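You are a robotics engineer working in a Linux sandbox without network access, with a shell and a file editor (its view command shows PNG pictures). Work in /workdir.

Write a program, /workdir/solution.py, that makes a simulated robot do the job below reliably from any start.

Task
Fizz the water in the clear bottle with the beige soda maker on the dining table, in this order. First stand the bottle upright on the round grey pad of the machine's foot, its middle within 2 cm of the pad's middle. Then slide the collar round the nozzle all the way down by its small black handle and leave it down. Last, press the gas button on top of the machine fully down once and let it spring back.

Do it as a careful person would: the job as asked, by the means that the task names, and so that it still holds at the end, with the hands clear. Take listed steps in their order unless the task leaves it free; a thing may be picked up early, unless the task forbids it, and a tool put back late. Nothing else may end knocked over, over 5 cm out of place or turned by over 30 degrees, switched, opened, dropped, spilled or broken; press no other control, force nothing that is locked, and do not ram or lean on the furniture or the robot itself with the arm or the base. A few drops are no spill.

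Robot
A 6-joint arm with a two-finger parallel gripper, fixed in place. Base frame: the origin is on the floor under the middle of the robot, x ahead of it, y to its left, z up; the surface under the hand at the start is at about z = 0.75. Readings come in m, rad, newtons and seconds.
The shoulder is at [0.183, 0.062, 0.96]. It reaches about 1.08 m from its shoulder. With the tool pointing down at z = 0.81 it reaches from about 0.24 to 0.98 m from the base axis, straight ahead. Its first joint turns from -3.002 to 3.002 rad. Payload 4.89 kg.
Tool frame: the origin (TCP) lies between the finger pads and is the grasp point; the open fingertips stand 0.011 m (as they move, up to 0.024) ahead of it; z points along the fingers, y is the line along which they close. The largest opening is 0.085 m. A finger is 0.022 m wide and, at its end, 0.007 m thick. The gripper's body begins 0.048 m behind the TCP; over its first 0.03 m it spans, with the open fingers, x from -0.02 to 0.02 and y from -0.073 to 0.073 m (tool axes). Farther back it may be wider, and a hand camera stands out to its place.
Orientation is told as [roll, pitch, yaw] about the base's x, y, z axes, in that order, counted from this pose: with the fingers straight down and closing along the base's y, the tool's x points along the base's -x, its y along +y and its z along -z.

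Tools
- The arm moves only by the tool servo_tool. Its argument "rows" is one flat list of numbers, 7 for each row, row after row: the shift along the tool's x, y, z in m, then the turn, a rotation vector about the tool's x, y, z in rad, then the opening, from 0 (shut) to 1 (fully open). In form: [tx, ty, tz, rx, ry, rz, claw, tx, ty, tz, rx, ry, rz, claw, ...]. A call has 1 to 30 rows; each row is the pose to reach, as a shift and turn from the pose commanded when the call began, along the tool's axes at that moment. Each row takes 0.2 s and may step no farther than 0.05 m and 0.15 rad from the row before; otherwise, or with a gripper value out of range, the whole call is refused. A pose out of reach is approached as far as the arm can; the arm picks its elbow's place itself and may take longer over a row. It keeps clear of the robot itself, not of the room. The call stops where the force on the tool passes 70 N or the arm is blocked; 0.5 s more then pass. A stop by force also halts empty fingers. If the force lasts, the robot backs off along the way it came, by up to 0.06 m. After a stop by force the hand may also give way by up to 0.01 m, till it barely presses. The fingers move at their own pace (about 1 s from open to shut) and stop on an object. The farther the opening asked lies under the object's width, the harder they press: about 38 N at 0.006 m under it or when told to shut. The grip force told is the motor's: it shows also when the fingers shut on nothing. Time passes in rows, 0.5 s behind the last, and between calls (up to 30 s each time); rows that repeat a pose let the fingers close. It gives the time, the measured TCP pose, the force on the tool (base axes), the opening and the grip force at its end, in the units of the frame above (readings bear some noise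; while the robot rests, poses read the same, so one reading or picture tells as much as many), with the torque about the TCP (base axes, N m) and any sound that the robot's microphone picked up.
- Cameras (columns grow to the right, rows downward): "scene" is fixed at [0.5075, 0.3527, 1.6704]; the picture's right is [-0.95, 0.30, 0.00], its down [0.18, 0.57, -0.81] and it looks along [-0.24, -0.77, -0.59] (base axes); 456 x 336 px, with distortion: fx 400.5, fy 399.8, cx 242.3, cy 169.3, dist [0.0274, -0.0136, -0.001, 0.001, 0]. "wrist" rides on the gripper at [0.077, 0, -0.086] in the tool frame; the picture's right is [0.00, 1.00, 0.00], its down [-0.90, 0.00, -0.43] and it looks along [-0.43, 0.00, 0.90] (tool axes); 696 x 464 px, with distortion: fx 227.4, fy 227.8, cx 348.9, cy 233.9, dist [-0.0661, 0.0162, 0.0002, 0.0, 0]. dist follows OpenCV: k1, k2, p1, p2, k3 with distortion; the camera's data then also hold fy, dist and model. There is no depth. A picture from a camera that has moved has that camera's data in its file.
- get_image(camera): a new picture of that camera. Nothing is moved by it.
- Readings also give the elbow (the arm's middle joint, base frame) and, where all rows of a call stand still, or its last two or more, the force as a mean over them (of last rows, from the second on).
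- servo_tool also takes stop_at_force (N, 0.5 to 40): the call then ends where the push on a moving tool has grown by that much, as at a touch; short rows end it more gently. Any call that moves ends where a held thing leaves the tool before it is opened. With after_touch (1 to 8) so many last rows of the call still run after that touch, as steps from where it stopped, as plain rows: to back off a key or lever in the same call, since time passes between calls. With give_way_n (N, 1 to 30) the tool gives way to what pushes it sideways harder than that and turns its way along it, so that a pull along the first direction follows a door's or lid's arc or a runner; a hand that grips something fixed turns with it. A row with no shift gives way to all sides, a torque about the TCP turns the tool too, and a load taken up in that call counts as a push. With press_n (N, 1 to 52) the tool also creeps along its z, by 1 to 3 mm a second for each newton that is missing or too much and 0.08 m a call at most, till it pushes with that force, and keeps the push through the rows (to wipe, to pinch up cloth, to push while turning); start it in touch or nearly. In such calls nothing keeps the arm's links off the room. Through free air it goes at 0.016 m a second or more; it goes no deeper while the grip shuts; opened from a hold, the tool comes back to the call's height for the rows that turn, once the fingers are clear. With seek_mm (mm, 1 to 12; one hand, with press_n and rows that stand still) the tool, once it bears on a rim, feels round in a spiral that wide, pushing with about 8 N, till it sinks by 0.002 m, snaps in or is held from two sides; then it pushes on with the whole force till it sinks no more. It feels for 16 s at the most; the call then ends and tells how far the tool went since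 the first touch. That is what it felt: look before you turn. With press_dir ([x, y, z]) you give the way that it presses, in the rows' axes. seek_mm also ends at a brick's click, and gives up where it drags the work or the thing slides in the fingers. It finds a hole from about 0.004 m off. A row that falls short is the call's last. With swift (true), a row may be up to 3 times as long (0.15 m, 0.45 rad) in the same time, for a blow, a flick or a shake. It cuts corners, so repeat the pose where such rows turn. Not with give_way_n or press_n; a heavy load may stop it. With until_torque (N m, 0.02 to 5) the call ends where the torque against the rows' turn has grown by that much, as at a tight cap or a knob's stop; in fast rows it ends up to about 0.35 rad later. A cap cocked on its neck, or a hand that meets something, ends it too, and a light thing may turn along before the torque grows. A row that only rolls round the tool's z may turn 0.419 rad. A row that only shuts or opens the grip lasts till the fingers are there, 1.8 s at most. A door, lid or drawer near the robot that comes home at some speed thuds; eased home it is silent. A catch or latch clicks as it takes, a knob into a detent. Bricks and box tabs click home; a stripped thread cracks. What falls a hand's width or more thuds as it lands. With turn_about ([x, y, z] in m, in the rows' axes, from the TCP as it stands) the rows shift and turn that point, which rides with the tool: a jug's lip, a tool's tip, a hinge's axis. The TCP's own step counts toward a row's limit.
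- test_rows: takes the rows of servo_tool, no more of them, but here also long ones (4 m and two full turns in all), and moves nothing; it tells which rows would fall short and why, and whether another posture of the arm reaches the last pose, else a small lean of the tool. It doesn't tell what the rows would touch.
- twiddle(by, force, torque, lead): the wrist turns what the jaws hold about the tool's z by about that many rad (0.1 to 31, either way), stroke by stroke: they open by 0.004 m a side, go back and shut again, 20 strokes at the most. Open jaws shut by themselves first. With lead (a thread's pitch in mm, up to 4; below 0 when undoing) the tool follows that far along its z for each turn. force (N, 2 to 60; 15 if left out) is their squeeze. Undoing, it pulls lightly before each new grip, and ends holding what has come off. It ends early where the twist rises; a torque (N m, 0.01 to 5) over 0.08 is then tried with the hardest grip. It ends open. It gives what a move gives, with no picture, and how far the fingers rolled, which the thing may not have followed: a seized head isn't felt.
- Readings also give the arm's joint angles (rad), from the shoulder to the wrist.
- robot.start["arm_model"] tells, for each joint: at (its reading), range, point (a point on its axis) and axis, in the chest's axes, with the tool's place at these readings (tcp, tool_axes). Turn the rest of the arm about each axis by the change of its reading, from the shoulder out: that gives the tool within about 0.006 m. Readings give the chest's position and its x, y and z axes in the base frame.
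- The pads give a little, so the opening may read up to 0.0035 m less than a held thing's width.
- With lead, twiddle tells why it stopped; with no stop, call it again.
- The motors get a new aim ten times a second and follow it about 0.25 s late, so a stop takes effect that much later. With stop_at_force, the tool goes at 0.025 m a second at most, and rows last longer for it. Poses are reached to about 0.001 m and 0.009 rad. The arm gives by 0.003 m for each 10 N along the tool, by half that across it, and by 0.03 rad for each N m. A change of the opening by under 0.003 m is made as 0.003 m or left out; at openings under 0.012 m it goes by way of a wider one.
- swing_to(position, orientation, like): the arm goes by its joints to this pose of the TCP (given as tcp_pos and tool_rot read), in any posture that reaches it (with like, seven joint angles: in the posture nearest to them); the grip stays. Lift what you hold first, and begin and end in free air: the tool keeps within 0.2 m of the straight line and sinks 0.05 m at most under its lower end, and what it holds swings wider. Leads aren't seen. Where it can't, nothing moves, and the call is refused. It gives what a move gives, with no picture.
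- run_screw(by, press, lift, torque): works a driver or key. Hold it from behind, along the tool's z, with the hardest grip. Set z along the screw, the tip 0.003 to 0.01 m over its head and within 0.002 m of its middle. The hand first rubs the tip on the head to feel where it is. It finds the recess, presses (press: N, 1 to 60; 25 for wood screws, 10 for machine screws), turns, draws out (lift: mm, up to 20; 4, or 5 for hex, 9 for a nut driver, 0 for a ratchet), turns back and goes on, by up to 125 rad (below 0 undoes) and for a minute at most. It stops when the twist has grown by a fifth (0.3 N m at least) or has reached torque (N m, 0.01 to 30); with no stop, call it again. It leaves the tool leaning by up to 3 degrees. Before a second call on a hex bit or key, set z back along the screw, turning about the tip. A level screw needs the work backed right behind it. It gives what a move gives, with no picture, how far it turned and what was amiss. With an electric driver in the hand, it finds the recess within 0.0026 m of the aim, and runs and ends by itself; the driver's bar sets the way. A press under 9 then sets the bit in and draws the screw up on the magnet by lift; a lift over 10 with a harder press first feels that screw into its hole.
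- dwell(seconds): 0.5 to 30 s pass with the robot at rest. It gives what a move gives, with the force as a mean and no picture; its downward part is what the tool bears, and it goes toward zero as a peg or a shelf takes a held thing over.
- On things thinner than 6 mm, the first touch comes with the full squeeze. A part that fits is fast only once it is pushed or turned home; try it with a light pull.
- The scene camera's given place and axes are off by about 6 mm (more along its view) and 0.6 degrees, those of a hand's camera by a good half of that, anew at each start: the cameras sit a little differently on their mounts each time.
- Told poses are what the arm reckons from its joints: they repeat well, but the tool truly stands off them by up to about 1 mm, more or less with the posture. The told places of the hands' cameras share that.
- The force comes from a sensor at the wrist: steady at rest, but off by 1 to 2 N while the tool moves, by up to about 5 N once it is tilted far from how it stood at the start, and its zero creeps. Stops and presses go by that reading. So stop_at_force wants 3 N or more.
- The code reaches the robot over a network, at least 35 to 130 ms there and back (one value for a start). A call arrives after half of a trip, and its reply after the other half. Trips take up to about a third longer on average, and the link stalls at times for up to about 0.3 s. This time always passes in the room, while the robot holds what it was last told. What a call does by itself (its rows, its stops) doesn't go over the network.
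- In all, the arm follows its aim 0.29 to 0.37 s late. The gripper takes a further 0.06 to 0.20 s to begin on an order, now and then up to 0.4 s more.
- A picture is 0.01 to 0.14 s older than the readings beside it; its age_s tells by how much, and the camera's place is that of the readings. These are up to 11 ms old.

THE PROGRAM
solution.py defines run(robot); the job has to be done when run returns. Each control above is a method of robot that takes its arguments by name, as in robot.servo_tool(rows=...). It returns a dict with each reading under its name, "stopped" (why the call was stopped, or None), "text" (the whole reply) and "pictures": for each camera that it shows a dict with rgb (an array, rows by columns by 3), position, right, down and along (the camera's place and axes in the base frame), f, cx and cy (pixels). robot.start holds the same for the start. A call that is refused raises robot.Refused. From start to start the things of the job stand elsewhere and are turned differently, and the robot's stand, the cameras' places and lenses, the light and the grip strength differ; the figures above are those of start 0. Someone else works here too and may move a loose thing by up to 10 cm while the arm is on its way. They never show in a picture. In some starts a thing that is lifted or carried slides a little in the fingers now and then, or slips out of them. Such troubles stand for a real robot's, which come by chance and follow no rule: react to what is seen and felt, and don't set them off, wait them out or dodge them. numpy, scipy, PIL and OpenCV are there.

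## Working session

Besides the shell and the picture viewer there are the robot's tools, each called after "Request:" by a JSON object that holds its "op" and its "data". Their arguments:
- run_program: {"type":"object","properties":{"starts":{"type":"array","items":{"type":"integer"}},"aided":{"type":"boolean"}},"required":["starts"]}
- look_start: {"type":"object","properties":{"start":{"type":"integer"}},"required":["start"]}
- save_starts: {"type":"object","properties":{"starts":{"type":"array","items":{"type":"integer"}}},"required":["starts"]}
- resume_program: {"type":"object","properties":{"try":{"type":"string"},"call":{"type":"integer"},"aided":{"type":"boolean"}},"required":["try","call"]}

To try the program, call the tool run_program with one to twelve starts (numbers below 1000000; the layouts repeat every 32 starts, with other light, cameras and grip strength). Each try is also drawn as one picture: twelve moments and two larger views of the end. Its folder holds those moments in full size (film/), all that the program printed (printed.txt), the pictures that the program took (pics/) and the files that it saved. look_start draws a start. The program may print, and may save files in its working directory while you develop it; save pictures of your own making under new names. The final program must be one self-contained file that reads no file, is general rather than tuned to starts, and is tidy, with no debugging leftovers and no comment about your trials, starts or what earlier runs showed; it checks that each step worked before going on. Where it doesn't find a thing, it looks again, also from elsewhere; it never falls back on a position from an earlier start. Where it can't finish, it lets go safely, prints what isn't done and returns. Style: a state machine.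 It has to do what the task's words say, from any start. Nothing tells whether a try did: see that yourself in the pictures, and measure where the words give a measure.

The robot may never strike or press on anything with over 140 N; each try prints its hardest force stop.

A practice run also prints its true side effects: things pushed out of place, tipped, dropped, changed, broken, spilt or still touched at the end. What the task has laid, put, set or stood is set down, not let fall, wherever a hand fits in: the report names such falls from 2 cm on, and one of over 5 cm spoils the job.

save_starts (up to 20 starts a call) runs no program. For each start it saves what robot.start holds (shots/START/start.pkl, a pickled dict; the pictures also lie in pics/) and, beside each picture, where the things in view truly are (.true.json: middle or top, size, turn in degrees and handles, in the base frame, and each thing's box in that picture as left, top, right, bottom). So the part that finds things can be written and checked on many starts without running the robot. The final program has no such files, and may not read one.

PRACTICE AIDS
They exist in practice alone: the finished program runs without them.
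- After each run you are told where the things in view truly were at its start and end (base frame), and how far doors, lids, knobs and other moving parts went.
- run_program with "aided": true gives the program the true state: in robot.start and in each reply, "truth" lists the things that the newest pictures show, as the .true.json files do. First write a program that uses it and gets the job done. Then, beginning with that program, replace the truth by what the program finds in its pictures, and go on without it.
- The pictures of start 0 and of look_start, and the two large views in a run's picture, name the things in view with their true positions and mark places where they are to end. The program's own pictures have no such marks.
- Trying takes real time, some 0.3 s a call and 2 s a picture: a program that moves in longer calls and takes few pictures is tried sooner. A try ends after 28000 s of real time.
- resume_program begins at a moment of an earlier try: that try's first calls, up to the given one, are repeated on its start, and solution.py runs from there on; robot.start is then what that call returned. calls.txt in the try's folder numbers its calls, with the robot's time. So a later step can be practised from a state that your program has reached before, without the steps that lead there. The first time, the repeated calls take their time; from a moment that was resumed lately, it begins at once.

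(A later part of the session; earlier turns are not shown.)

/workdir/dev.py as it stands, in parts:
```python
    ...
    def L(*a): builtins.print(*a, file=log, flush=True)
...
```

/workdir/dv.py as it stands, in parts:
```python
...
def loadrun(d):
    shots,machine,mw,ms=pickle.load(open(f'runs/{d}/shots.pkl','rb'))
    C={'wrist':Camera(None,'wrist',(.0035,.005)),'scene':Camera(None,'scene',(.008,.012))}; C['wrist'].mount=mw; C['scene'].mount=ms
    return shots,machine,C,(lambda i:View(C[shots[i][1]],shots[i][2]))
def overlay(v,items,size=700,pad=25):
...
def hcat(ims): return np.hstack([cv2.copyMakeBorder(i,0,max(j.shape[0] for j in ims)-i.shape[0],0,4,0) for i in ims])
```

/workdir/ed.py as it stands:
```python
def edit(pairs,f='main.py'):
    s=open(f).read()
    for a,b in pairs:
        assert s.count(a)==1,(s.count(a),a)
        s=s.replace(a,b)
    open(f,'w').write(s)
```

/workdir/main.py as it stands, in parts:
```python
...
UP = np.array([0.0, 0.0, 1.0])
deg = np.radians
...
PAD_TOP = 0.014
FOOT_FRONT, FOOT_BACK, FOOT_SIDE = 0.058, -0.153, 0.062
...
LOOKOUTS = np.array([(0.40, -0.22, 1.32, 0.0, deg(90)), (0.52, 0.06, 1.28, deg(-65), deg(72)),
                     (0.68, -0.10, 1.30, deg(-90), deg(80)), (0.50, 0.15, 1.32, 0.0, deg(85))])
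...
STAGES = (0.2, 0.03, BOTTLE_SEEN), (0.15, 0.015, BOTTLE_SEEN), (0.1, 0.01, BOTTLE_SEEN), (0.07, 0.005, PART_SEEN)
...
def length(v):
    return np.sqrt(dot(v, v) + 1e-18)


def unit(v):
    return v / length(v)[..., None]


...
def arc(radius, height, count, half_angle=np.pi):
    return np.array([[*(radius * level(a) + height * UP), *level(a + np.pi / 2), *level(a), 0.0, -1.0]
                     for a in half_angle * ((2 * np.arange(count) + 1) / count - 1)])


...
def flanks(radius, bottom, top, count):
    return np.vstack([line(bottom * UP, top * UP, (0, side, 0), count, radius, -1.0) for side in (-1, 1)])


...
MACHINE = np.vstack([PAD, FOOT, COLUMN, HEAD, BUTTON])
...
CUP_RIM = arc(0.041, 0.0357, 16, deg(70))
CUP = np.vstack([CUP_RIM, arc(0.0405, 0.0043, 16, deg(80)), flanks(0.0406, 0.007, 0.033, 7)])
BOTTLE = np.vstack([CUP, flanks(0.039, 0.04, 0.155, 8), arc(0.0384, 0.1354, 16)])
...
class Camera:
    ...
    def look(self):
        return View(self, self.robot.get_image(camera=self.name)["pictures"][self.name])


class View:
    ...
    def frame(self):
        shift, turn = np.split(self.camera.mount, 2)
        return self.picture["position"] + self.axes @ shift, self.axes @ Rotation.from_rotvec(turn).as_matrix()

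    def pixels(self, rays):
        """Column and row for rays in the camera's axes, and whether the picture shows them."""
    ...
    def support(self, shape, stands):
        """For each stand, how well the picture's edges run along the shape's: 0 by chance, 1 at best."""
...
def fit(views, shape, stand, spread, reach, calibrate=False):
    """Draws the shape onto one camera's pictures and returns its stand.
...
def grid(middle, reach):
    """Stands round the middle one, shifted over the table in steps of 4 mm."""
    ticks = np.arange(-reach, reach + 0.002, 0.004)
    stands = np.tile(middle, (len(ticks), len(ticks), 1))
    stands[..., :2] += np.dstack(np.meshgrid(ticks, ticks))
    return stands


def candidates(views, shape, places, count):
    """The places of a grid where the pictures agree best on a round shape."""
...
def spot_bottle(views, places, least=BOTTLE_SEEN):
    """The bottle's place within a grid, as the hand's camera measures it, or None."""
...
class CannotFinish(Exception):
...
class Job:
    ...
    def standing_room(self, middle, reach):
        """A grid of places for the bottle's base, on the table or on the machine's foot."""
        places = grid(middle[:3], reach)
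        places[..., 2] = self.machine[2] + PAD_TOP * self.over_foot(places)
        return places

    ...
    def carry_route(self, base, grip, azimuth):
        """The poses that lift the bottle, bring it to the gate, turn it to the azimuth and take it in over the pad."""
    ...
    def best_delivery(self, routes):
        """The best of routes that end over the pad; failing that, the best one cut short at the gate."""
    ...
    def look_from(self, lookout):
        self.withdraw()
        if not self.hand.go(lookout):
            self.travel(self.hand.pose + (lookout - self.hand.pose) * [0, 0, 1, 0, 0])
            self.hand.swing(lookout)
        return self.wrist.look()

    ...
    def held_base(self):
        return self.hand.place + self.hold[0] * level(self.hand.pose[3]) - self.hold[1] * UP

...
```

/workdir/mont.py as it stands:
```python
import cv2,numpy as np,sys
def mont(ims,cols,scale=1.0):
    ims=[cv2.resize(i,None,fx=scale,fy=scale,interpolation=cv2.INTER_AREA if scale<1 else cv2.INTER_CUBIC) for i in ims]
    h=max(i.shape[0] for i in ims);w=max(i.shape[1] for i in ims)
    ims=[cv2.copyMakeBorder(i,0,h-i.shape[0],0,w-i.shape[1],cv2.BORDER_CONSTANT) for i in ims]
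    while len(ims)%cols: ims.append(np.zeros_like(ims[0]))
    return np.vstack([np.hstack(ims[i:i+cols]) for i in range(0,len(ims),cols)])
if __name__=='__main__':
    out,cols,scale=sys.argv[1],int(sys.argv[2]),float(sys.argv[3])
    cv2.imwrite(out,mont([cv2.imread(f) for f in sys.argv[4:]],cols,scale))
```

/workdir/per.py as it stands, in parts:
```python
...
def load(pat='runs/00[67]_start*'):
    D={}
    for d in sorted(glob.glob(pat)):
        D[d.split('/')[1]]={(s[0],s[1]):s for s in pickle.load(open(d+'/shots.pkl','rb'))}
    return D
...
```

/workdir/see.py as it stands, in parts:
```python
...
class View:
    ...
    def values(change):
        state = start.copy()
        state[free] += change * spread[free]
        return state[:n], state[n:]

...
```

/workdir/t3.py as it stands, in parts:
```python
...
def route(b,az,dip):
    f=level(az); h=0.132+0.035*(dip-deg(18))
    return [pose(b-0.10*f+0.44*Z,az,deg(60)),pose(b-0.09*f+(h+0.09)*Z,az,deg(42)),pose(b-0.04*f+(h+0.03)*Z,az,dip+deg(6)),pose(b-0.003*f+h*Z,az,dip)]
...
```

Request:
{"op": "run_program", "data": {"starts": [128,129,130,131,132,133,134,135,136,137,138,139], "aided": true}}

```text
start 128: the program ran to its end; ended at 141 s after 85 calls; force stops 0; side effects: none; picture: runs/022_start128/film.png
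truly, at the start (base frame, m): soda bottle middle [0.4, -0.227, 0.866], turned 57.0 degrees; soda maker foot top [0.432, -0.371, 0.764], turned -160.0 degrees; bottle collar middle [0.43, -0.364, 1.047], slid to 0.0 (shut 0.0, open 0.05); gas button middle [0.44, -0.392, 1.138], slid to -0.0 (shut 0.0, open 0.003)
truly, at the end (base frame, m): soda bottle middle [0.432, -0.371, 0.88], turned 57.0 degrees; bottle collar middle [0.43, -0.364, 0.997], slid to 0.05 (shut 0.0, open 0.05); gas button middle [0.44, -0.392, 1.138], slid to -0.0 (shut 0.0, open 0.003); soda maker middle [0.448, -0.415, 0.942], turned -160.0 degrees
truly, parts that move: bottle collar slides from 0 (shut) to 50 (open) mm: 0 at the start, 0 to 50 on the way, 50 at the end; gas button slides from 0 (shut) to 3 (open) mm: -0 at the start, -0 to 3 on the way, -0 at the end
fimac memac fibot apapp grgri cacar stbot inins locol inins prbut inins The water is fizzed.

start 129: the program ran to its end; ended at 134 s after 85 calls; force stops 0; side effects: none; picture: runs/022_start129/film.png
truly, at the start (base frame, m): soda bottle middle [0.484, -0.251, 0.866], turned -40.0 degrees; soda maker foot top [0.482, -0.471, 0.764], turned -160.0 degrees; bottle collar middle [0.48, -0.464, 1.047], slid to 0.0 (shut 0.0, open 0.05); gas button middle [0.49, -0.492, 1.138], slid to -0.0 (shut 0.0, open 0.003)
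truly, at the end (base frame, m): soda bottle middle [0.483, -0.471, 0.88], turned -40.0 degrees; soda maker foot top [0.482, -0.471, 0.764], turned -160.0 degrees; bottle collar middle [0.48, -0.464, 0.997], slid to 0.05 (shut 0.0, open 0.05); gas button middle [0.49, -0.492, 1.138], slid to -0.0 (shut 0.0, open 0.003)
truly, parts that move: bottle collar slides from 0 (shut) to 50 (open) mm: 0 at the start, 0 to 50 on the way, 50 at the end; gas button slides from 0 (shut) to 3 (open) mm: -0 at the start, -0 to 3 on the way, -0 at the end
fimac memac fibot apapp grgri cacar stbot inins locol inins prbut inins The water is fizzed.

start 130: the program ran to its end; ended at 188 s after 112 calls; force stops 0; side effects: none; picture: runs/022_start130/film.png
truly, at the start (base frame, m): soda bottle middle [0.684, -0.264, 0.866], turned 74.0 degrees; soda maker foot top [0.482, -0.421, 0.764], turned -160.0 degrees; bottle collar middle [0.48, -0.414, 1.047], slid to 0.0 (shut 0.0, open 0.05); gas button middle [0.49, -0.442, 1.138], slid to -0.0 (shut 0.0, open 0.003)
truly, at the end (base frame, m): soda bottle middle [0.485, -0.42, 0.88], turned 70.0 degrees; soda maker foot top [0.482, -0.421, 0.764], turned -160.0 degrees; bottle collar middle [0.48, -0.414, 0.997], slid to 0.05 (shut 0.0, open 0.05); gas button middle [0.49, -0.442, 1.138], slid to -0.0 (shut 0.0, open 0.003)
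truly, parts that move: bottle collar slides from 0 (shut) to 50 (open) mm: 0 at the start, 0 to 50 on the way, 50 at the end; gas button slides from 0 (shut) to 3 (open) mm: -0 at the start, -0 to 3 on the way, -0 at the end
fimac memac fibot apapp grgri cacar reres stbot apapp grgri cacar stbot inins locol inins prbut inins The water is fizzed.

start 131: the program ran to its end; ended at 142 s after 85 calls; force stops 0; side effects: none; picture: runs/022_start131/film.png
truly, at the start (base frame, m): soda bottle middle [0.541, -0.275, 0.866], turned 170.0 degrees; soda maker foot top [0.482, -0.421, 0.764], turned -160.0 degrees; bottle collar middle [0.48, -0.414, 1.047], slid to 0.0 (shut 0.0, open 0.05); gas button middle [0.49, -0.442, 1.138], slid to -0.0 (shut 0.0, open 0.003)
truly, at the end (base frame, m): soda bottle middle [0.483, -0.421, 0.88], turned 170.0 degrees; bottle collar middle [0.48, -0.414, 0.997], slid to 0.05 (shut 0.0, open 0.05); gas button middle [0.49, -0.442, 1.138], slid to -0.0 (shut 0.0, open 0.003)
truly, parts that move: bottle collar slides from 0 (shut) to 50 (open) mm: 0 at the start, 0 to 50 on the way, 50 at the end; gas button slides from 0 (shut) to 3 (open) mm: -0 at the start, -0 to 3 on the way, -0 at the end
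fimac memac fibot apapp grgri cacar stbot inins locol inins prbut inins The water is fizzed.

start 132: the program ran to its end; ended at 141 s after 85 calls; force stops 0; side effects: none; picture: runs/022_start132/film.png
truly, at the start (base frame, m): soda bottle middle [0.637, -0.242, 0.866], turned -110.0 degrees; soda maker foot top [0.532, -0.471, 0.764], turned -160.0 degrees; bottle collar middle [0.53, -0.464, 1.047], slid to 0.0 (shut 0.0, open 0.05); gas button middle [0.54, -0.492, 1.138], slid to -0.0 (shut 0.0, open 0.003)
truly, at the end (base frame, m): soda bottle middle [0.531, -0.473, 0.88], turned -115.0 degrees; bottle collar middle [0.53, -0.464, 0.997], slid to 0.05 (shut 0.0, open 0.05); gas button middle [0.54, -0.492, 1.138], slid to -0.0 (shut 0.0, open 0.003)
truly, parts that move: bottle collar slides from 0 (shut) to 50 (open) mm: 0 at the start, 0 to 50 on the way, 50 at the end; gas button slides from 0 (shut) to 3 (open) mm: -0 at the start, -0 to 3 on the way, -0 at the end
fimac memac fibot apapp grgri cacar stbot inins locol inins prbut inins The water is fizzed.

start 133: the program ran to its end; ended at 139 s after 85 calls; force stops 0; side effects: none; picture: runs/022_start133/film.png
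truly, at the start (base frame, m): soda bottle middle [0.538, -0.248, 0.866], turned -139.0 degrees; soda maker foot top [0.482, -0.421, 0.764], turned -160.0 degrees; bottle collar middle [0.48, -0.414, 1.047], slid to 0.0 (shut 0.0, open 0.05); gas button middle [0.49, -0.442, 1.138], slid to -0.0 (shut 0.0, open 0.003)
truly, at the end (base frame, m): soda bottle middle [0.483, -0.422, 0.88], turned -142.0 degrees; bottle collar middle [0.48, -0.414, 0.997], slid to 0.05 (shut 0.0, open 0.05); gas button middle [0.49, -0.442, 1.138], slid to -0.0 (shut 0.0, open 0.003)
truly, parts that move: bottle collar slides from 0 (shut) to 50 (open) mm: 0 at the start, 0 to 50 on the way, 50 at the end; gas button slides from 0 (shut) to 3 (open) mm: -0 at the start, -0 to 3 on the way, -0 at the end
fimac memac fibot apapp grgri cacar stbot inins locol inins prbut inins The water is fizzed.

start 134: the program ran to its end; ended at 144 s after 85 calls; force stops 0; side effects: none; picture: runs/022_start134/film.png
truly, at the start (base frame, m): soda bottle middle [0.53, -0.178, 0.866], turned -10.0 degrees; soda maker foot top [0.482, -0.471, 0.764], turned -160.0 degrees; bottle collar middle [0.48, -0.464, 1.047], slid to 0.0 (shut 0.0, open 0.05); gas button middle [0.49, -0.492, 1.138], slid to -0.0 (shut 0.0, open 0.003)
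truly, at the end (base frame, m): soda bottle middle [0.482, -0.472, 0.88], turned -20.0 degrees; soda maker foot top [0.482, -0.471, 0.764], turned -160.0 degrees; bottle collar middle [0.48, -0.464, 0.997], slid to 0.05 (shut 0.0, open 0.05); gas button middle [0.49, -0.492, 1.138], slid to -0.0 (shut 0.0, open 0.003)
truly, parts that move: bottle collar slides from 0 (shut) to 50 (open) mm: 0 at the start, 0 to 50 on the way, 50 at the end; gas button slides from 0 (shut) to 3 (open) mm: -0 at the start, -0 to 3 on the way, -0 at the end
fimac memac fibot apapp grgri cacar stbot inins locol inins prbut inins The water is fizzed.

start 135: the program ran to its end; ended at 148 s after 85 calls; force stops 0; side effects: none; picture: runs/022_start135/film.png
truly, at the start (base frame, m): soda bottle middle [0.464, -0.183, 0.866], turned 113.0 degrees; soda maker foot top [0.482, -0.471, 0.764], turned -160.0 degrees; bottle collar middle [0.48, -0.464, 1.047], slid to 0.0 (shut 0.0, open 0.05); gas button middle [0.49, -0.492, 1.138], slid to -0.0 (shut 0.0, open 0.003)
truly, at the end (base frame, m): soda bottle middle [0.481, -0.472, 0.88], turned 108.0 degrees; soda maker foot top [0.482, -0.471, 0.764], turned -160.0 degrees; bottle collar middle [0.48, -0.464, 0.997], slid to 0.05 (shut 0.0, open 0.05); gas button middle [0.49, -0.492, 1.138], slid to -0.0 (shut 0.0, open 0.003)
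truly, parts that move: bottle collar slides from 0 (shut) to 50 (open) mm: 0 at the start, 0 to 50 on the way, 50 at the end; gas button slides from 0 (shut) to 3 (open) mm: -0 at the start, -0 to 3 on the way, -0 at the end
fimac memac fibot apapp grgri cacar stbot inins locol inins prbut inins The water is fizzed.

start 136: the program ran to its end; ended at 30 s after 14 calls; force stops 0; side effects: soda collar was not taken as far as it goes; picture: runs/022_start136/film.png
truly, at the start (base frame, m): soda bottle middle [0.585, -0.228, 0.866], turned -132.0 degrees; soda maker foot top [0.482, -0.471, 0.764], turned -160.0 degrees; bottle collar middle [0.48, -0.464, 1.047], slid to 0.0 (shut 0.0, open 0.05); gas button middle [0.49, -0.492, 1.138], slid to -0.0 (shut 0.0, open 0.003)
truly, at the end (base frame, m): soda bottle middle [0.585, -0.228, 0.866], turned -132.0 degrees; soda maker foot top [0.482, -0.471, 0.764], turned -160.0 degrees; bottle collar middle [0.48, -0.464, 1.047], slid to 0.0 (shut 0.0, open 0.05); gas button middle [0.49, -0.492, 1.138], slid to -0.0 (shut 0.0, open 0.003)
truly, parts that move: bottle collar slides from 0 (shut) to 50 (open) mm: 0 at the start, 0 to 0 on the way, 0 at the end; gas button slides from 0 (shut) to 3 (open) mm: -0 at the start, -0 to -0 on the way, -0 at the end
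fimac memac fibot apapp Stopped: the arm has no clear way with the bottle. Not done: the bottle does not stand on the pad; the collar is not down; the gas button is not pressed.

start 137: the program ran to its end; ended at 143 s after 85 calls; force stops 0; side effects: none; picture: runs/022_start137/film.png
truly, at the start (base frame, m): soda bottle middle [0.429, -0.195, 0.866], turned 151.0 degrees; soda maker foot top [0.482, -0.371, 0.764], turned -160.0 degrees; bottle collar middle [0.48, -0.364, 1.047], slid to 0.0 (shut 0.0, open 0.05); gas button middle [0.49, -0.392, 1.138], slid to -0.0 (shut 0.0, open 0.003)
truly, at the end (base frame, m): soda bottle middle [0.481, -0.372, 0.88], turned 151.0 degrees; soda maker foot top [0.482, -0.371, 0.764], turned -160.0 degrees; bottle collar middle [0.48, -0.364, 0.997], slid to 0.05 (shut 0.0, open 0.05); gas button middle [0.49, -0.392, 1.138], slid to -0.0 (shut 0.0, open 0.003); soda maker middle [0.498, -0.415, 0.942], turned -160.0 degrees
truly, parts that move: bottle collar slides from 0 (shut) to 50 (open) mm: 0 at the start, 0 to 50 on the way, 50 at the end; gas button slides from 0 (shut) to 3 (open) mm: -0 at the start, -0 to 3 on the way, -0 at the end
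fimac memac fibot apapp grgri cacar stbot inins locol inins prbut inins The water is fizzed.

start 138: the program ran to its end; ended at 142 s after 85 calls; force stops 0; side effects: none; picture: runs/022_start138/film.png
truly, at the start (base frame, m): soda bottle middle [0.666, -0.282, 0.866], turned -178.0 degrees; soda maker foot top [0.532, -0.471, 0.764], turned -160.0 degrees; bottle collar middle [0.53, -0.464, 1.047], slid to 0.0 (shut 0.0, open 0.05); gas button middle [0.54, -0.492, 1.138], slid to -0.0 (shut 0.0, open 0.003)
truly, at the end (base frame, m): soda bottle middle [0.533, -0.473, 0.88], turned 177.0 degrees; bottle collar middle [0.53, -0.464, 0.997], slid to 0.05 (shut 0.0, open 0.05); gas button middle [0.54, -0.492, 1.138], slid to -0.0 (shut 0.0, open 0.003)
truly, parts that move: bottle collar slides from 0 (shut) to 50 (open) mm: 0 at the start, 0 to 50 on the way, 50 at the end; gas button slides from 0 (shut) to 3 (open) mm: -0 at the start, -0 to 3 on the way, -0 at the end
fimac memac fibot apapp grgri cacar stbot inins locol inins prbut inins The water is fizzed.

start 139: the program ran to its end; ended at 174 s after 110 calls; force stops 0; side effects: none; picture: runs/022_start139/film.png
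truly, at the start (base frame, m): soda bottle middle [0.398, -0.251, 0.866], turned -157.0 degrees; soda maker foot top [0.432, -0.421, 0.764], turned -160.0 degrees; bottle collar middle [0.43, -0.414, 1.047], slid to 0.0 (shut 0.0, open 0.05); gas button middle [0.44, -0.442, 1.138], slid to -0.0 (shut 0.0, open 0.003)
truly, at the end (base frame, m): soda bottle middle [0.432, -0.422, 0.88], turned -138.0 degrees; bottle collar middle [0.43, -0.414, 0.997], slid to 0.05 (shut 0.0, open 0.05); gas button middle [0.44, -0.442, 1.138], slid to -0.0 (shut 0.0, open 0.003)
truly, parts that move: bottle collar slides from 0 (shut) to 50 (open) mm: 0 at the start, 0 to 50 on the way, 50 at the end; gas button slides from 0 (shut) to 3 (open) mm: -0 at the start, -0 to 3 on the way, -0 at the end
fimac memac fibot apapp grgri cacar reres stbot apapp grgri cacar stbot inins locol inins prbut inins The water is fizzed.
```

```bash
cd /workdir; cut -c1-150 runs/022_start136/log.txt | tail -12; for s in 130 139; do echo "#### $s"; awk '/== carry/{f=1} /== stand_b/{if(f) exit} f' runs/022_start$s/log.txt | cut -c1-170 | tail -6; done; cat > t15.py <<'E'
from dv import *
shots,m,C,V=loadrun('022_start136')
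import re
l=[x for x in open('runs/022_start136/log.txt') if 'sup BOTTLE' in x][-1]
p=np.array([float(x) for x in re.search(r'\[(.*)\]',l)[1].split()])
b=np.array([0.585,-0.228,0.75])
v=V(6)
cv2.imwrite('v/a.png',hcat([overlay(v,[(BOTTLE,p,(0,0,255)),(BOTTLE,b,(0,255,0)),(MACHINE,m,(255,0,0))],size=620,pad=40)]))
E
python t15.py
```

```text
    sup MACHINE wrist 0.87  [ 0.4826 -0.4707  0.75    1.9202] 
    sup MACHINE wrist 0.77  [ 0.4826 -0.4707  0.75    1.9202] 
    sup MACHINE wrist 0.84  [ 0.4826 -0.4707  0.75    1.9202] 
== find_bottle
  mv 19.8 [0.5199, 0.0604, 1.2801] F [0.8, -0.7, 1.1] w 0.0852 0.0 q5 1.85 
  pic 6 wrist [0.585, -0.228, 0.866] 0
  pic 7 scene [0.585, -0.228, 0.866] 0
    sup BOTTLE wrist 0.48  [ 0.6662 -0.7704  0.75  ] 
== approach
== Stopped: the arm has no clear way with the bottle.
  mv 29.4 [0.4001, -0.2203, 1.3202] F [0.0, 0.3, 0.5] w 0.0852 0.1 q5 1.57 
== Not done: the bottle does not stand on the pad; the collar is not down; the gas button is not pressed.
#### 130
== carry
  test every row is in reach
  mv 45.1 [0.6828, -0.2622, 0.9103] F [0.0, -1.2, -4.6] w 0.0784 41.6 q5 2.20 
  pic 14 wrist [0.686, -0.265, 0.867] 0
    sup CUP_RIM wrist 0.24 /0.18 [ 0.6852 -0.2664  0.7649] 42
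== rescue
#### 139
== carry
  test every row is in reach
  mv 45.1 [0.3987, -0.2432, 0.9148] F [2.5, 3.6, 5.0] w 0.0764 38.4 q5 2.34 
== rescue
```

View /workdir/v/a.png

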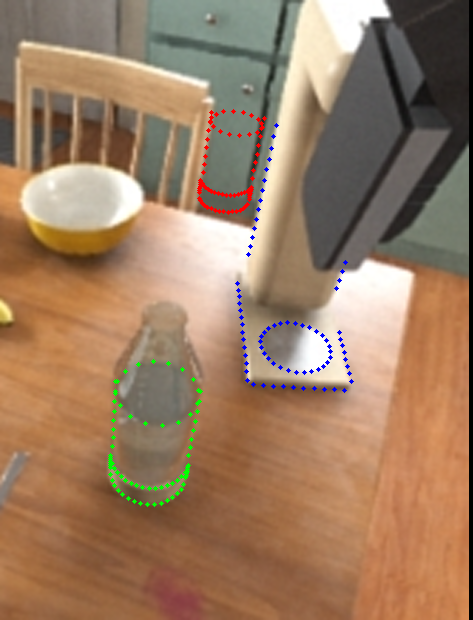

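```bash
cd /workdir && cat > t16.py <<'E'
from dv import *
import glob,os,sys
from multiprocessing import Pool
def one(d):
    try: shots,m,C,V=loadrun(d)
    except Exception: return
    if m is None or len(shots)<8 or shots[6][0]!='find_bottle': return
    b=np.array(shots[6][3]['soda bottle']['centre']); b[2]=0.75
    g=grid(m[:3],0.56); dist=length((g-b)[...,:2])
    S={}
    for i in (0,6,2,7):
        v=V(i); eye,ax=v.frame(); sh=v.pixels((g+0.04*UP-eye)@ax)[2]; s=np.zeros(g.shape[:2]); s[sh]=v.support(BOTTLE,g[sh])
        S[i]=maximum_filter(s,3 if v.on_hand else 9)
    f=lambda a:(a[dist<0.015].max(),a[dist>0.09].max())
    return d,[f(S[0]),f(S[6]),f(S[2]),f(S[7]),f((S[6]+S[7])/2),f((S[0]+S[6])/2),f((S[0]+S[6]+S[2])/3)]
ds=[os.path.basename(d) for d in sorted(glob.glob('runs/*')) if os.path.exists(d+'/shots.pkl') and int(d[5:8])>=10]
R=[r for r in Pool(2).map(one,ds) if r]
A=np.array([r[1] for r in R]); print(len(R))
for k,n in enumerate(['w0','w1','s0','s1','w1+s1','w0+w1','w0+w1+s0']):
    mg=A[:,k,0]-A[:,k,1]; o=np.argsort(mg)[:4]
    print(n,'true med %.2f min %.2f false med %.2f max %.2f'%(np.median(A[:,k,0]),A[:,k,0].min(),np.median(A[:,k,1]),A[:,k,1].max()),[(R[i][0][9:],'%.2f/%.2f'%tuple(A[i,k])) for i in o])
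E
time python t16.py
```

```text
65
w0 true med 0.68 min 0.53 false med 0.56 max 0.64 [('46', '0.59/0.61'), ('78', '0.58/0.59'), ('137', '0.53/0.54'), ('1', '0.61/0.62')]
w1 true med 0.65 min 0.50 false med 0.53 max 0.61 [('64', '0.50/0.61'), ('1', '0.60/0.61'), ('76', '0.55/0.56'), ('135', '0.59/0.60')]
s0 true med 0.60 min 0.26 false med 0.43 max 0.59 [('51', '0.26/0.48'), ('1', '0.56/0.58'), ('19', '0.47/0.49'), ('129', '0.54/0.53')]
s1 true med 0.57 min 0.03 false med 0.42 max 0.58 [('38', '0.03/0.48'), ('40', '0.25/0.51'), ('50', '0.19/0.39'), ('51', '0.26/0.42')]
w1+s1 true med 0.60 min 0.35 false med 0.42 max 0.52 [('38', '0.35/0.49'), ('40', '0.47/0.51'), ('136', '0.41/0.43'), ('51', '0.43/0.43')]
w0+w1 true med 0.67 min 0.56 false med 0.44 max 0.62 [('1', '0.60/0.62'), ('18', '0.63/0.55'), ('16', '0.63/0.54'), ('15', '0.62/0.52')]
w0+w1+s0 true med 0.64 min 0.48 false med 0.43 max 0.49 [('51', '0.48/0.49'), ('98', '0.58/0.47'), ('64', '0.55/0.42'), ('16', '0.61/0.48')]
real	2m26.395s
user	4m18.829s
sys	0m4.618s
```

```bash
cd /workdir && cat > t17.py <<'E'
from dv import *
import glob,os,sys,pickle
from multiprocessing import Pool
def one(d):
    try: shots,m,C,V=loadrun(d)
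    except Exception: return
    if m is None or len(shots)<8 or shots[6][0]!='find_bottle': return
    b=np.array(shots[6][3]['soda bottle']['centre']); b[2]=0.75
    g=grid(m[:3],0.56); L=(g-m[:3])@Rotation.from_rotvec(m[3]*UP).as_matrix()
    g[...,2]+=PAD_TOP*((L[...,0]>FOOT_BACK)&(L[...,0]<FOOT_FRONT)&(abs(L[...,1])<FOOT_SIDE))
    S={}
    for i in (0,6,2,7,3,4,5):
        v=V(i); eye,ax=v.frame(); sh=v.pixels((g+0.04*UP-eye)@ax)[2]; s=np.zeros(g.shape[:2]); s[sh]=v.support(BOTTLE,g[sh])
        S[i]=np.float16(s)
    return d,m,b,S
ds=[os.path.basename(d) for d in sorted(glob.glob('runs/*')) if os.path.exists(d+'/shots.pkl') and int(d[5:8])>=10]
R=[r for r in Pool(2).map(one,ds) if r]
pickle.dump(R,open('maps.pkl','wb'))
E
time python t17.py; cat > t18.py <<'E'
from dv import *
R=pickle.load(open('maps.pkl','rb'))
for d,m,b,S in R[::5]:
    g=grid(m[:3],0.56); L=(g-m[:3])@Rotation.from_rotvec(m[3]*UP).as_matrix(); dist=length((g-b)[...,:2]); out=[]
    for i in (0,6):
        s=np.float32(S[i])*(dist>0.09); k=np.unravel_index(s.argmax(),s.shape); out.append('%.2f local %s'%(s[k],L[k][:2]))
    print(d,*out)
E
python t18.py
```

```text
010_start0 0.53 local [0.21 0.12] 0.52 local [0.01 0.  ]
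011_start11 0.51 local [0.04 0.03] 0.49 local [0.29 0.22]
011_start18 0.56 local [0.01 0.  ] 0.55 local [0.01 0.  ]
013_start34 0.55 local [0.01 0.  ] 0.50 local [-0.09  0.  ]
013_start40 0.59 local [0.01 0.  ] 0.57 local [-0.08  0.  ]
014_start32 0.60 local [0.01 0.  ] 0.53 local [-0.08  0.  ]
014_start69 0.57 local [0.01 0.  ] 0.49 local [-0.36 -0.06]
015_start47 0.50 local [0.31 0.37] 0.56 local [-0.32 -0.07]
015_start78 0.59 local [0.01 0.  ] 0.57 local [-0.37 -0.06]
020_start44 0.54 local [0.01 0.  ] 0.53 local [-0.4  -0.06]
021_start76 0.52 local [0.01 0.  ] 0.56 local [-0.39 -0.06]
022_start130 0.57 local [0.01 0.  ] 0.55 local [-0.35 -0.06]
022_start135 0.61 local [0.01 0.  ] 0.61 local [-0.08  0.  ]
real	4m32.948s
user	7m58.154s
sys	0m4.041s
```

```bash
cd /workdir && cat > t19.py <<'E'
from dv import *
def cone(r0,z0,r1,z1,count):
    rows=[]
    for side in (-1,1):
        along=unit(np.array([0,side*(r1-r0),z1-z0])); slope=(r1-r0)/(z1-z0)
        for r,z in np.linspace((r0,z0),(r1,z1),count):
            rows.append([0,0,z+r*slope,*along,0,side,0,r*np.hypot(1,slope),-1])
    return np.array(rows)
if __name__=='__main__':
    ims=[]
    for d,i in (('022_start136',6),('022_start134',8),('022_start134',10),('022_start134',5),('022_start134',21),('022_start134',2)):
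        shots,m,C,V=loadrun(d); b=np.array(shots[i][3]['soda bottle']['centre']); b[2]-=0.116
        sh=np.vstack([cone(.039,.16,.014,.21,6),cone(.014,.212,.014,.23,3),arc(.014,.232,12)])
        try: ims.append(overlay(V(i),[(BOTTLE,b,(0,255,0)),(sh,b,(0,0,255))],size=560,pad=12))
        except Exception as e: print(d,i,e)
    cv2.imwrite('v/a.png',hcat(ims))
E
python t19.py
```

```text
022_start134 5 zero-size array to reduction operation minimum which has no identity
```

View /workdir/v/a.png

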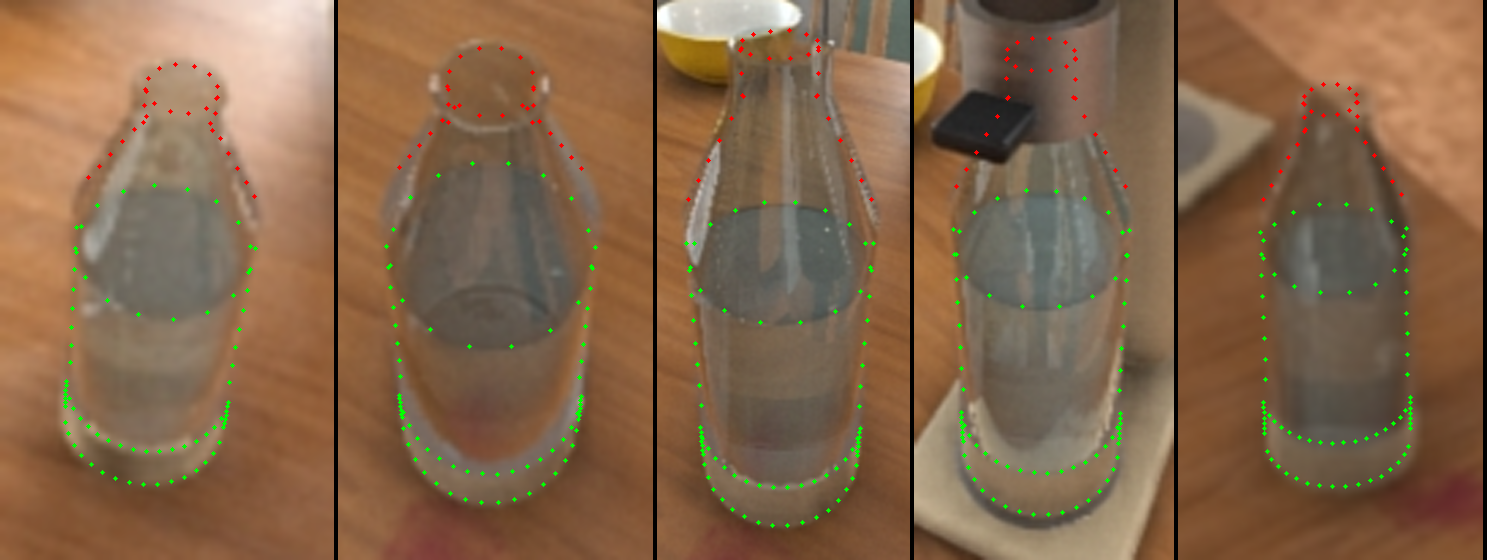

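```bash
cd /workdir && cat > t20.py <<'E'
from t19 import *
from scipy.optimize import minimize
import glob,os
D=[]
for d in sorted(glob.glob('runs/022*')):
    shots,m,C,V=loadrun(os.path.basename(d))
    for i in (0,6,8,10,11):
        if i>=len(shots) or shots[i][1]!='wrist': continue
        b=np.array(shots[i][3]['soda bottle']['centre']); b[2]=.75; v=V(i)
        b=fit([v],BOTTLE,b,[.002,.002,0],3); D.append((v,b))
def sc(sh): return np.mean([v.support(sh,b) for v,b in D])
for name,f,x0 in (('cone',lambda x:cone(x[0],.162,x[1],.2,6),[.038,.02]),('neck',lambda x:cone(x[0],.21,x[1],.226,3),[.016,.016]),('mouth',lambda x:arc(x[0],x[1],12),[.0165,.232]),('water',lambda x:arc(x[0],x[1],16),[.0384,.1354])):
    G=[(a,b) for a in x0[0]+np.arange(-.003,.0031,.00075) for b in x0[1]+np.arange(-.003,.0031,.00075)]
    s=[sc(f(g)) for g in G]; print(name,np.round(G[np.argmax(s)],4).tolist(),'%.2f'%max(s))
for n,sh in (('rim',CUP_RIM),('base',arc(0.0405, 0.0043, 16, deg(80))),('cupfl',flanks(0.0406, 0.007, 0.033, 7)),('fl',flanks(0.039, 0.04, 0.155, 8))): print(n,'%.2f'%sc(sh))
E
python t20.py
```

```text
cone [0.0388, 0.023] 0.70
neck [0.019, 0.0168] 0.52
mouth [0.018, 0.2335] 0.33
water [0.0376, 0.1354] 0.61
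rim 0.65
base 0.80
cupfl 0.73
fl 0.61
```

```bash
cd /workdir && cat > t21.py <<'E'
from t19 import *
import glob,os
from multiprocessing import Pool
D=[]
parts=dict(rim=CUP_RIM,base=arc(0.0405, 0.0043, 16, deg(80)),cupfl=flanks(0.0406, 0.007, 0.033, 7),fl=flanks(0.039, 0.04, 0.155, 8),water=arc(.038,.1354,16),cone=cone(.0388,.162,.023,.2,8),neck=cone(.019,.21,.017,.226,3))
def one(d):
    try: shots,m,C,V=loadrun(d)
    except Exception: return
    if m is None or len(shots)<8 or shots[6][0]!='find_bottle': return
    out={}
    ins=[i for i,s in enumerate(shots) if s[0]=='inspect']
    for name,i in [('w0',0),('w1',6),('s0',2),('s1',7),('a0',8),('a1',10),('a2',11),('a3',12),('m',4)]+([('i0',ins[0]),('i1',ins[-1])] if ins else []):
        if i>=len(shots): continue
        b=np.array(shots[i][3]['soda bottle']['centre']); b[2]-=.116; v=V(i)
        g=grid(m[:3],0.48) if name[0] in 'ws' else grid(m[:3],0.02) if name=='m' else grid(b,.128)
        L=(g-m[:3])@Rotation.from_rotvec(m[3]*UP).as_matrix()
        g[...,2]=m[2]+PAD_TOP*((L[...,0]>FOOT_BACK)&(L[...,0]<FOOT_FRONT)&(abs(L[...,1])<FOOT_SIDE))
        eye,ax=v.frame(); sh=v.pixels((g+0.04*UP-eye)@ax)[2]
        S={}
        for k,p in parts.items():
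            s=np.zeros(g.shape[:2]); 
            if sh.any(): s[sh]=v.support(p,g[sh])
            S[k]=np.float16(s)
        out[name]=S,np.float16(length((g-b)[...,:2]))
    return d,out
ds=[os.path.basename(d) for d in sorted(glob.glob('runs/*')) if os.path.exists(d+'/shots.pkl') and int(d[5:8])>=10]
pickle.dump([r for r in Pool(2).map(one,ds) if r],open('maps.pkl','wb'))
E
time python t21.py; cat > t22.py <<'E'
from dv import *
R=pickle.load(open('maps.pkl','rb'))
W={'old':dict(rim=16,base=16,cupfl=14,fl=16,water=16),
   '+cone':dict(rim=16,base=16,cupfl=14,fl=16,water=16,cone=16),
   'b8':dict(rim=16,base=8,cupfl=6,fl=16,water=20,cone=20),
   'nobase':dict(rim=16,cupfl=4,fl=12,water=20,cone=20),
   'nobase+neck':dict(rim=16,cupfl=4,fl=12,water=20,cone=20,neck=6)}
for wn,w in W.items():
    print(wn); T={}
    for d,o in R:
        M={k:sum(np.float32(S[p])*x for p,x in w.items())/sum(w.values()) for k,(S,_) in o.items()}
        for k in 'w0','w1','s0','s1': M[k]=maximum_filter(M[k],3 if k[0]=='w' else 9)
        M['w01']=(M['w0']+M['w1'])/2; M['w1s1']=(M['w1']+M['s1'])/2; M['all']=(M['w0']+M['w1']+M['s0']+M['s1'])/4
        for k,a in M.items():
            dist=o[k if k in o else 'w0'][1]
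            T.setdefault(k,[]).append((a[dist<.015].max() if (dist<.015).any() else 1,a[dist>.09].max()))
    print('  ',*['%s %.2f(%.2f)/%.2f(%.2f) %+.2f;'%(k,np.median(np.array(v)[:,0]),np.min(np.array(v)[:,0]),np.median(np.array(v)[:,1]),np.max(np.array(v)[:,1]),min(a-b for a,b in v)) for k,v in T.items() if k not in('s0','s1')])
E
python t22.py
```

```text
old
   w0 0.67(0.51)/0.56(0.65) -0.03; w1 0.64(0.50)/0.51(0.62) -0.02; a0 0.69(0.56)/0.24(0.48) +0.21; a1 0.68(0.50)/0.28(0.46) +0.19; a2 0.63(0.29)/0.29(0.39) -0.05; a3 0.47(0.29)/0.23(0.45) +0.11; m 1.00(1.00)/0.50(0.58) +0.42; i0 0.62(0.52)/0.31(0.35) +0.21; i1 0.67(0.60)/0.28(0.35) +0.31; w01 0.66(0.51)/0.41(0.62) -0.01; w1s1 0.58(0.35)/0.41(0.52) -0.15; all 0.59(0.40)/0.39(0.45) +0.05;
+cone
   w0 0.67(0.42)/0.46(0.56) -0.05; w1 0.65(0.43)/0.47(0.58) -0.03; a0 0.70(0.61)/0.22(0.44) +0.26; a1 0.68(0.42)/0.26(0.43) +0.14; a2 0.62(0.29)/0.26(0.39) -0.02; a3 0.50(0.35)/0.23(0.37) +0.14; m 1.00(1.00)/0.44(0.53) +0.47; i0 0.64(0.54)/0.27(0.30) +0.28; i1 0.57(0.49)/0.29(0.35) +0.20; w01 0.66(0.43)/0.34(0.57) -0.04; w1s1 0.59(0.36)/0.37(0.47) -0.09; all 0.60(0.39)/0.34(0.40) +0.08;
b8
   w0 0.66(0.34)/0.40(0.57) -0.10; w1 0.65(0.34)/0.43(0.55) -0.09; a0 0.69(0.61)/0.23(0.41) +0.28; a1 0.66(0.31)/0.25(0.39) -0.00; a2 0.60(0.27)/0.25(0.34) -0.02; a3 0.48(0.34)/0.19(0.39) +0.15; m 1.00(1.00)/0.39(0.48) +0.52; i0 0.66(0.57)/0.23(0.28) +0.34; i1 0.53(0.46)/0.30(0.37) +0.14; w01 0.66(0.34)/0.30(0.56) -0.09; w1s1 0.60(0.36)/0.34(0.42) -0.06; all 0.61(0.39)/0.29(0.40) +0.09;
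nobase
   w0 0.66(0.30)/0.38(0.61) -0.13; w1 0.64(0.31)/0.43(0.58) -0.16; a0 0.69(0.60)/0.25(0.42) +0.28; a1 0.66(0.28)/0.27(0.38) -0.06; a2 0.60(0.26)/0.27(0.38) -0.03; a3 0.47(0.35)/0.19(0.42) +0.11; m 1.00(1.00)/0.38(0.46) +0.54; i0 0.65(0.58)/0.24(0.30) +0.33; i1 0.50(0.42)/0.32(0.40) +0.06; w01 0.65(0.31)/0.30(0.59) -0.14; w1s1 0.61(0.36)/0.34(0.43) -0.05; all 0.62(0.39)/0.29(0.43) +0.09;
nobase+neck
   w0 0.63(0.28)/0.36(0.59) -0.14; w1 0.62(0.29)/0.41(0.56) -0.17; a0 0.66(0.56)/0.24(0.39) +0.29; a1 0.66(0.26)/0.28(0.36) -0.06; a2 0.61(0.25)/0.28(0.38) -0.04; a3 0.46(0.34)/0.20(0.39) +0.13; m 1.00(1.00)/0.34(0.42) +0.58; i0 0.65(0.56)/0.22(0.27) +0.34; i1 0.48(0.40)/0.32(0.38) +0.08; w01 0.62(0.28)/0.28(0.58) -0.15; w1s1 0.59(0.36)/0.32(0.42) -0.03; all 0.61(0.37)/0.28(0.41) +0.06;
real	3m20.548s
user	5m55.236s
sys	0m4.424s
```

```bash
cd /workdir && cat > t23.py <<'E'
from dv import *
R=pickle.load(open('maps.pkl','rb'))
w=dict(rim=16,base=8,cupfl=6,fl=16,water=20,cone=20)
for k in ('w0','w1','a1','a2','a3'):
    out=[]
    for d,o in R:
        if k not in o: continue
        S,dist=o[k]; a=sum(np.float32(S[p])*x for p,x in w.items())/sum(w.values()); i=np.unravel_index((a*(dist<.015)).argmax(),a.shape)
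        out.append((a[i],d,' '.join('%s %.2f'%(p,S[p][i]) for p in S)))
    for x in sorted(out)[:3]: print(k,'%.2f'%x[0],*x[1:])
E
python t23.py
```

```text
w0 0.31 011_start14 rim 0.65 base 0.53 cupfl 0.74 fl 0.48 water 0.01 cone 0.00 neck 0.00
w0 0.34 011_start2 rim 0.42 base 0.66 cupfl 0.78 fl 0.51 water 0.21 cone 0.00 neck 0.00
w0 0.47 011_start20 rim 0.67 base 0.88 cupfl 0.57 fl 0.57 water 0.31 cone 0.19 neck 0.00
w1 0.33 011_start14 rim 0.67 base 0.81 cupfl 0.78 fl 0.39 water 0.00 cone 0.00 neck 0.00
w1 0.35 011_start2 rim 0.39 base 0.70 cupfl 0.77 fl 0.55 water 0.24 cone 0.00 neck 0.00
w1 0.43 011_start20 rim 0.62 base 0.87 cupfl 0.51 fl 0.55 water 0.28 cone 0.14 neck 0.00
a1 0.31 011_start14 rim 0.70 base 0.46 cupfl 0.73 fl 0.47 water 0.01 cone 0.00 neck 0.00
a1 0.53 022_start137 rim 0.43 base 0.60 cupfl 0.62 fl 0.51 water 0.48 cone 0.63 neck 0.62
a1 0.56 011_start15 rim 0.56 base 0.64 cupfl 0.60 fl 0.52 water 0.55 cone 0.56 neck 0.31
a2 0.27 013_start38 rim 0.19 base 0.42 cupfl 0.43 fl 0.16 water 0.25 cone 0.32 neck 0.13
a2 0.45 013_start40 rim 0.48 base 0.74 cupfl 0.61 fl 0.29 water 0.36 cone 0.47 neck 0.52
a2 0.50 011_start15 rim 0.57 base 0.60 cupfl 0.39 fl 0.61 water 0.37 cone 0.50 neck 0.66
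a3 0.34 014_start36 rim 0.31 base 0.15 cupfl 0.48 fl 0.65 water -0.12 cone 0.61 neck 0.22
a3 0.35 014_start69 rim 0.50 base 0.19 cupfl 0.40 fl 0.63 water -0.10 cone 0.51 neck 0.40
a3 0.37 022_start135 rim 0.53 base 0.09 cupfl 0.34 fl 0.57 water 0.04 cone 0.55 neck 0.29
```

```bash
cd /workdir && cp main.py main_v2.py && cat > e.py <<'E'
from ed import edit
edit([
("""def flanks(radius, bottom, top, count):
    return np.vstack([line(bottom * UP, top * UP, (0, side, 0), count, radius, -1.0) for side in (-1, 1)])
""","""def flanks(bottom, top, count):
    \"\"\"Both sides of a cylinder or cone between two rings, each given as (radius, height).\"\"\"
    slope = (top[0] - bottom[0]) / (top[1] - bottom[1])
    return np.array([[0, 0, height + radius * slope, *unit(np.array([0, side * slope, 1])), 0, side, 0,
                      radius * np.hypot(1, slope), -1.0]
                     for side in (-1, 1) for radius, height in np.linspace(bottom, top, count)])
"""),
("""def line(start, end, outward, count, rounding, graze=0.7):
    return np.array([[*(start + (end - start) * t), *unit(end - start), *unit(np.array(outward)), rounding, graze]""",
"""def line(start, end, outward, count, rounding):
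    return np.array([[*(start + (end - start) * t), *unit(end - start), *unit(np.array(outward)), rounding, 0.7]"""),
("""CUP = np.vstack([CUP_RIM, arc(0.0405, 0.0043, 16, deg(80)), flanks(0.0406, 0.007, 0.033, 7)])
BOTTLE = np.vstack([CUP, flanks(0.039, 0.04, 0.155, 8), arc(0.0384, 0.1354, 16)])
""","""CUP = np.vstack([CUP_RIM, arc(0.0405, 0.0043, 16, deg(80)), flanks((0.0406, 0.009), (0.0406, 0.031), 7)])
WATER_LINE = arc(0.038, 0.1354, 16)
BODY = np.vstack([flanks((0.039, 0.047), (0.039, 0.148), 10), WATER_LINE, flanks((0.0388, 0.162), (0.023, 0.2), 9)])
BOTTLE = np.vstack([CUP, BODY])
"""),
("""    place = candidates(views, BOTTLE, places, 1)[0]
    views = [view for view in views if view.on_hand]
    for shape, reach in ((BOTTLE, 6), (CUP, 3)):
        place = fit(views, shape, place, [0.02, 0.02, 0], reach)
    return place if np.mean([view.support(BOTTLE, place) for view in views]) > least else None
""","""    hand_views = [view for view in views if view.on_hand]
    for place in candidates(views, BOTTLE, places, 3):
        for shape, reach in ((BOTTLE, 6), (CUP, 3)):
            place = fit(hand_views, shape, place, [0.02, 0.02, 0], reach)
        if any(min(view.support(CUP, place), view.support(BODY, place)) > least for view in hand_views):
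            return place
    return None
"""),
("""        for lookout in np.roll(LOOKOUTS, -1, axis=0):
            views = self.look_from(lookout), self.scene.look()
            self.bottle = spot_bottle(views, self.standing_room(self.machine, 0.56))
            if self.bottle is not None:
                return self.approach
        raise CannotFinish("no upright bottle is to be seen")
""","""        \"\"\"Searches the table from two lookouts, and from others each time round.\"\"\"
        views = []
        for lookout in islice(self.lookout_pairs, 2):
            views += [self.look_from(lookout), self.scene.look()]
        self.bottle = spot_bottle(views, self.standing_room(self.machine, 0.52))
        return self.find_bottle if self.bottle is None else self.approach
"""),
("        self.machine = self.bottle = self.overview = None\n","        self.machine = self.bottle = self.overview = None\n        self.lookout_pairs = chain.from_iterable(cycle(combinations(LOOKOUTS, 2)))\n"),
("from itertools import product","from itertools import combinations, cycle, product"),
("chain.from_iterable(cycle(combinations(LOOKOUTS, 2)))","cycle(combinations(LOOKOUTS, 2))"),
("islice(self.lookout_pairs, 2)","next(self.lookout_pairs)"),
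("""        if route is None:
            raise CannotFinish("the arm has no clear way with the bottle")
        return route
""","""        return route
"""),
("failing that, the best one cut short at the gate.","failing that, the best one cut short at the gate, or None."),
("""        azimuth, dip = self.best_delivery(routes)[len(STAGES)][3:]
""","""        route = self.best_delivery(routes)
        if route is None:
            return self.find_bottle
        azimuth, dip = route[len(STAGES)][3:]
"""),
("""        for goal in self.best_delivery([self.carry_route(self.held_base(), grip, azimuth)
                                        for azimuth in self.azimuth + deg(np.arange(-30, 31, 5))]):
""","""        route = self.best_delivery([self.carry_route(self.held_base(), grip, azimuth)
                                    for azimuth in self.azimuth + deg(np.arange(-30, 31, 5))])
        for goal in route or []:
"""),
])
E
python e.py; cat > t24.py <<'E'
from dv import *
import glob,os,time
from multiprocessing import Pool
def room(m,mid,reach):
    g=grid(mid[:3],reach); L=(g-m[:3])@Rotation.from_rotvec(m[3]*UP).as_matrix()
    g[...,2]=m[2]+PAD_TOP*((L[...,0]>FOOT_BACK)&(L[...,0]<FOOT_FRONT)&(abs(L[...,1])<FOOT_SIDE)); return g
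def one(d):
    try: shots,m,C,V=loadrun(d)
    except Exception: return []
    if m is None or len(shots)<8 or shots[6][0]!='find_bottle': return []
    T=lambda i:np.array(shots[i][3]['soda bottle']['centre'])-[0,0,.116]
    ap=[i for i,s in enumerate(shots) if s[0]=='approach' and s[1]=='wrist'][:4]
    ins=[i for i,s in enumerate(shots) if s[0]=='inspect']
    jobs=[('find',[0,2,6,7],room(m,m,.52))]
    if len(ap)==4 and ap[3]-ap[0]==4: jobs+=[('a%d'%k,[i],room(m,T(i),.128)) for k,i in enumerate(ap)]
    if ins: jobs+=[('i0',ins[:2],room(m,m,.1)),('i1',ins[-2:],room(m,m,.1))]
    jobs+=[('empty',[3,5],room(m,m,.04)),('empty1',[4],room(m,m,.04))]
    out=[]
    for name,ids,g in jobs:
        vs=[V(i) for i in ids]; hv=[v for v in vs if v.on_hand]; b=T(ids[-1]); t=time.process_time()
        tr=fa=-1; err=np.nan; first=None
        for p in candidates(vs,BOTTLE,g,3):
            for shape,reach in ((BOTTLE,6),(CUP,3)): p=fit(hv,shape,p,[.02,.02,0],reach)
            s=max(min(v.support(CUP,p),v.support(BODY,p)) for v in hv); e=length((p-b)[:2])
            if first is None: first=e<.015
            if e<.015:
                if s>tr: tr,err=s,e
            else: fa=max(fa,s)
        out.append((name,d,tr,fa,err,first,time.process_time()-t))
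    return out
ds=[os.path.basename(d) for d in sorted(glob.glob('runs/*')) if os.path.exists(d+'/shots.pkl') and int(d[5:8])>=10]
R=sum(Pool(2).map(one,ds),[])
for n in dict.fromkeys(r[0] for r in R):
    X=[r for r in R if r[0]==n]
    print(n,len(X),'first ok',sum(r[5] for r in X),'true med %.2f'%np.median([r[2] for r in X]),[(r[1][9:],'%.2f'%r[2]) for r in sorted(X,key=lambda r:r[2])[:3]],'false',[(r[1][9:],'%.2f'%r[3]) for r in sorted(X,key=lambda r:-r[3])[:3]],'err max %.1f'%(1e3*np.max(np.nan_to_num([r[4] for r in X]))),'t %.1f'%np.mean([r[6] for r in X]))
E
time python t24.py
```

```text
find 65 first ok 65 true med 0.64 [('14', '0.13'), ('2', '0.27'), ('20', '0.39')] false [('79', '0.48'), ('138', '0.48'), ('47', '0.47')] err max 3.6 t 5.9
a0 62 first ok 62 true med 0.65 [('39', '0.58'), ('137', '0.58'), ('36', '0.59')] false [('139', '0.42'), ('75', '0.36'), ('131', '0.33')] err max 3.1 t 0.4
a1 62 first ok 62 true med 0.66 [('15', '0.57'), ('137', '0.57'), ('96', '0.59')] false [('78', '0.41'), ('35', '0.34'), ('107', '0.33')] err max 3.1 t 0.4
a2 62 first ok 62 true med 0.63 [('83', '0.51'), ('51', '0.52'), ('134', '0.53')] false [('4', '0.49'), ('47', '0.46'), ('53', '0.45')] err max 3.3 t 0.4
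a3 62 first ok 62 true med 0.48 [('40', '0.24'), ('76', '0.36'), ('134', '0.39')] false [('71', '0.33'), ('133', '0.32'), ('32', '0.31')] err max 7.5 t 0.4
i0 58 first ok 58 true med 0.65 [('70', '0.54'), ('36', '0.54'), ('2', '0.56')] false [('41', '0.33'), ('49', '0.30'), ('15', '0.28')] err max 3.0 t 0.7
i1 58 first ok 58 true med 0.53 [('2', '0.44'), ('15', '0.47'), ('70', '0.48')] false [('98', '0.31'), ('42', '0.30'), ('78', '0.30')] err max 3.1 t 0.7
empty 65 first ok 0 true med -1.00 [('0', '-1.00'), ('12', '-1.00'), ('9', '-1.00')] false [('11', '0.21'), ('130', '0.21'), ('38', '0.20')] err max 0.0 t 0.6
empty1 65 first ok 0 true med -1.00 [('0', '-1.00'), ('12', '-1.00'), ('9', '-1.00')] false [('131', '0.35'), ('1', '0.34'), ('128', '0.30')] err max 0.0 t 0.1
real	5m51.271s
user	10m28.433s
sys	0m12.546s
```

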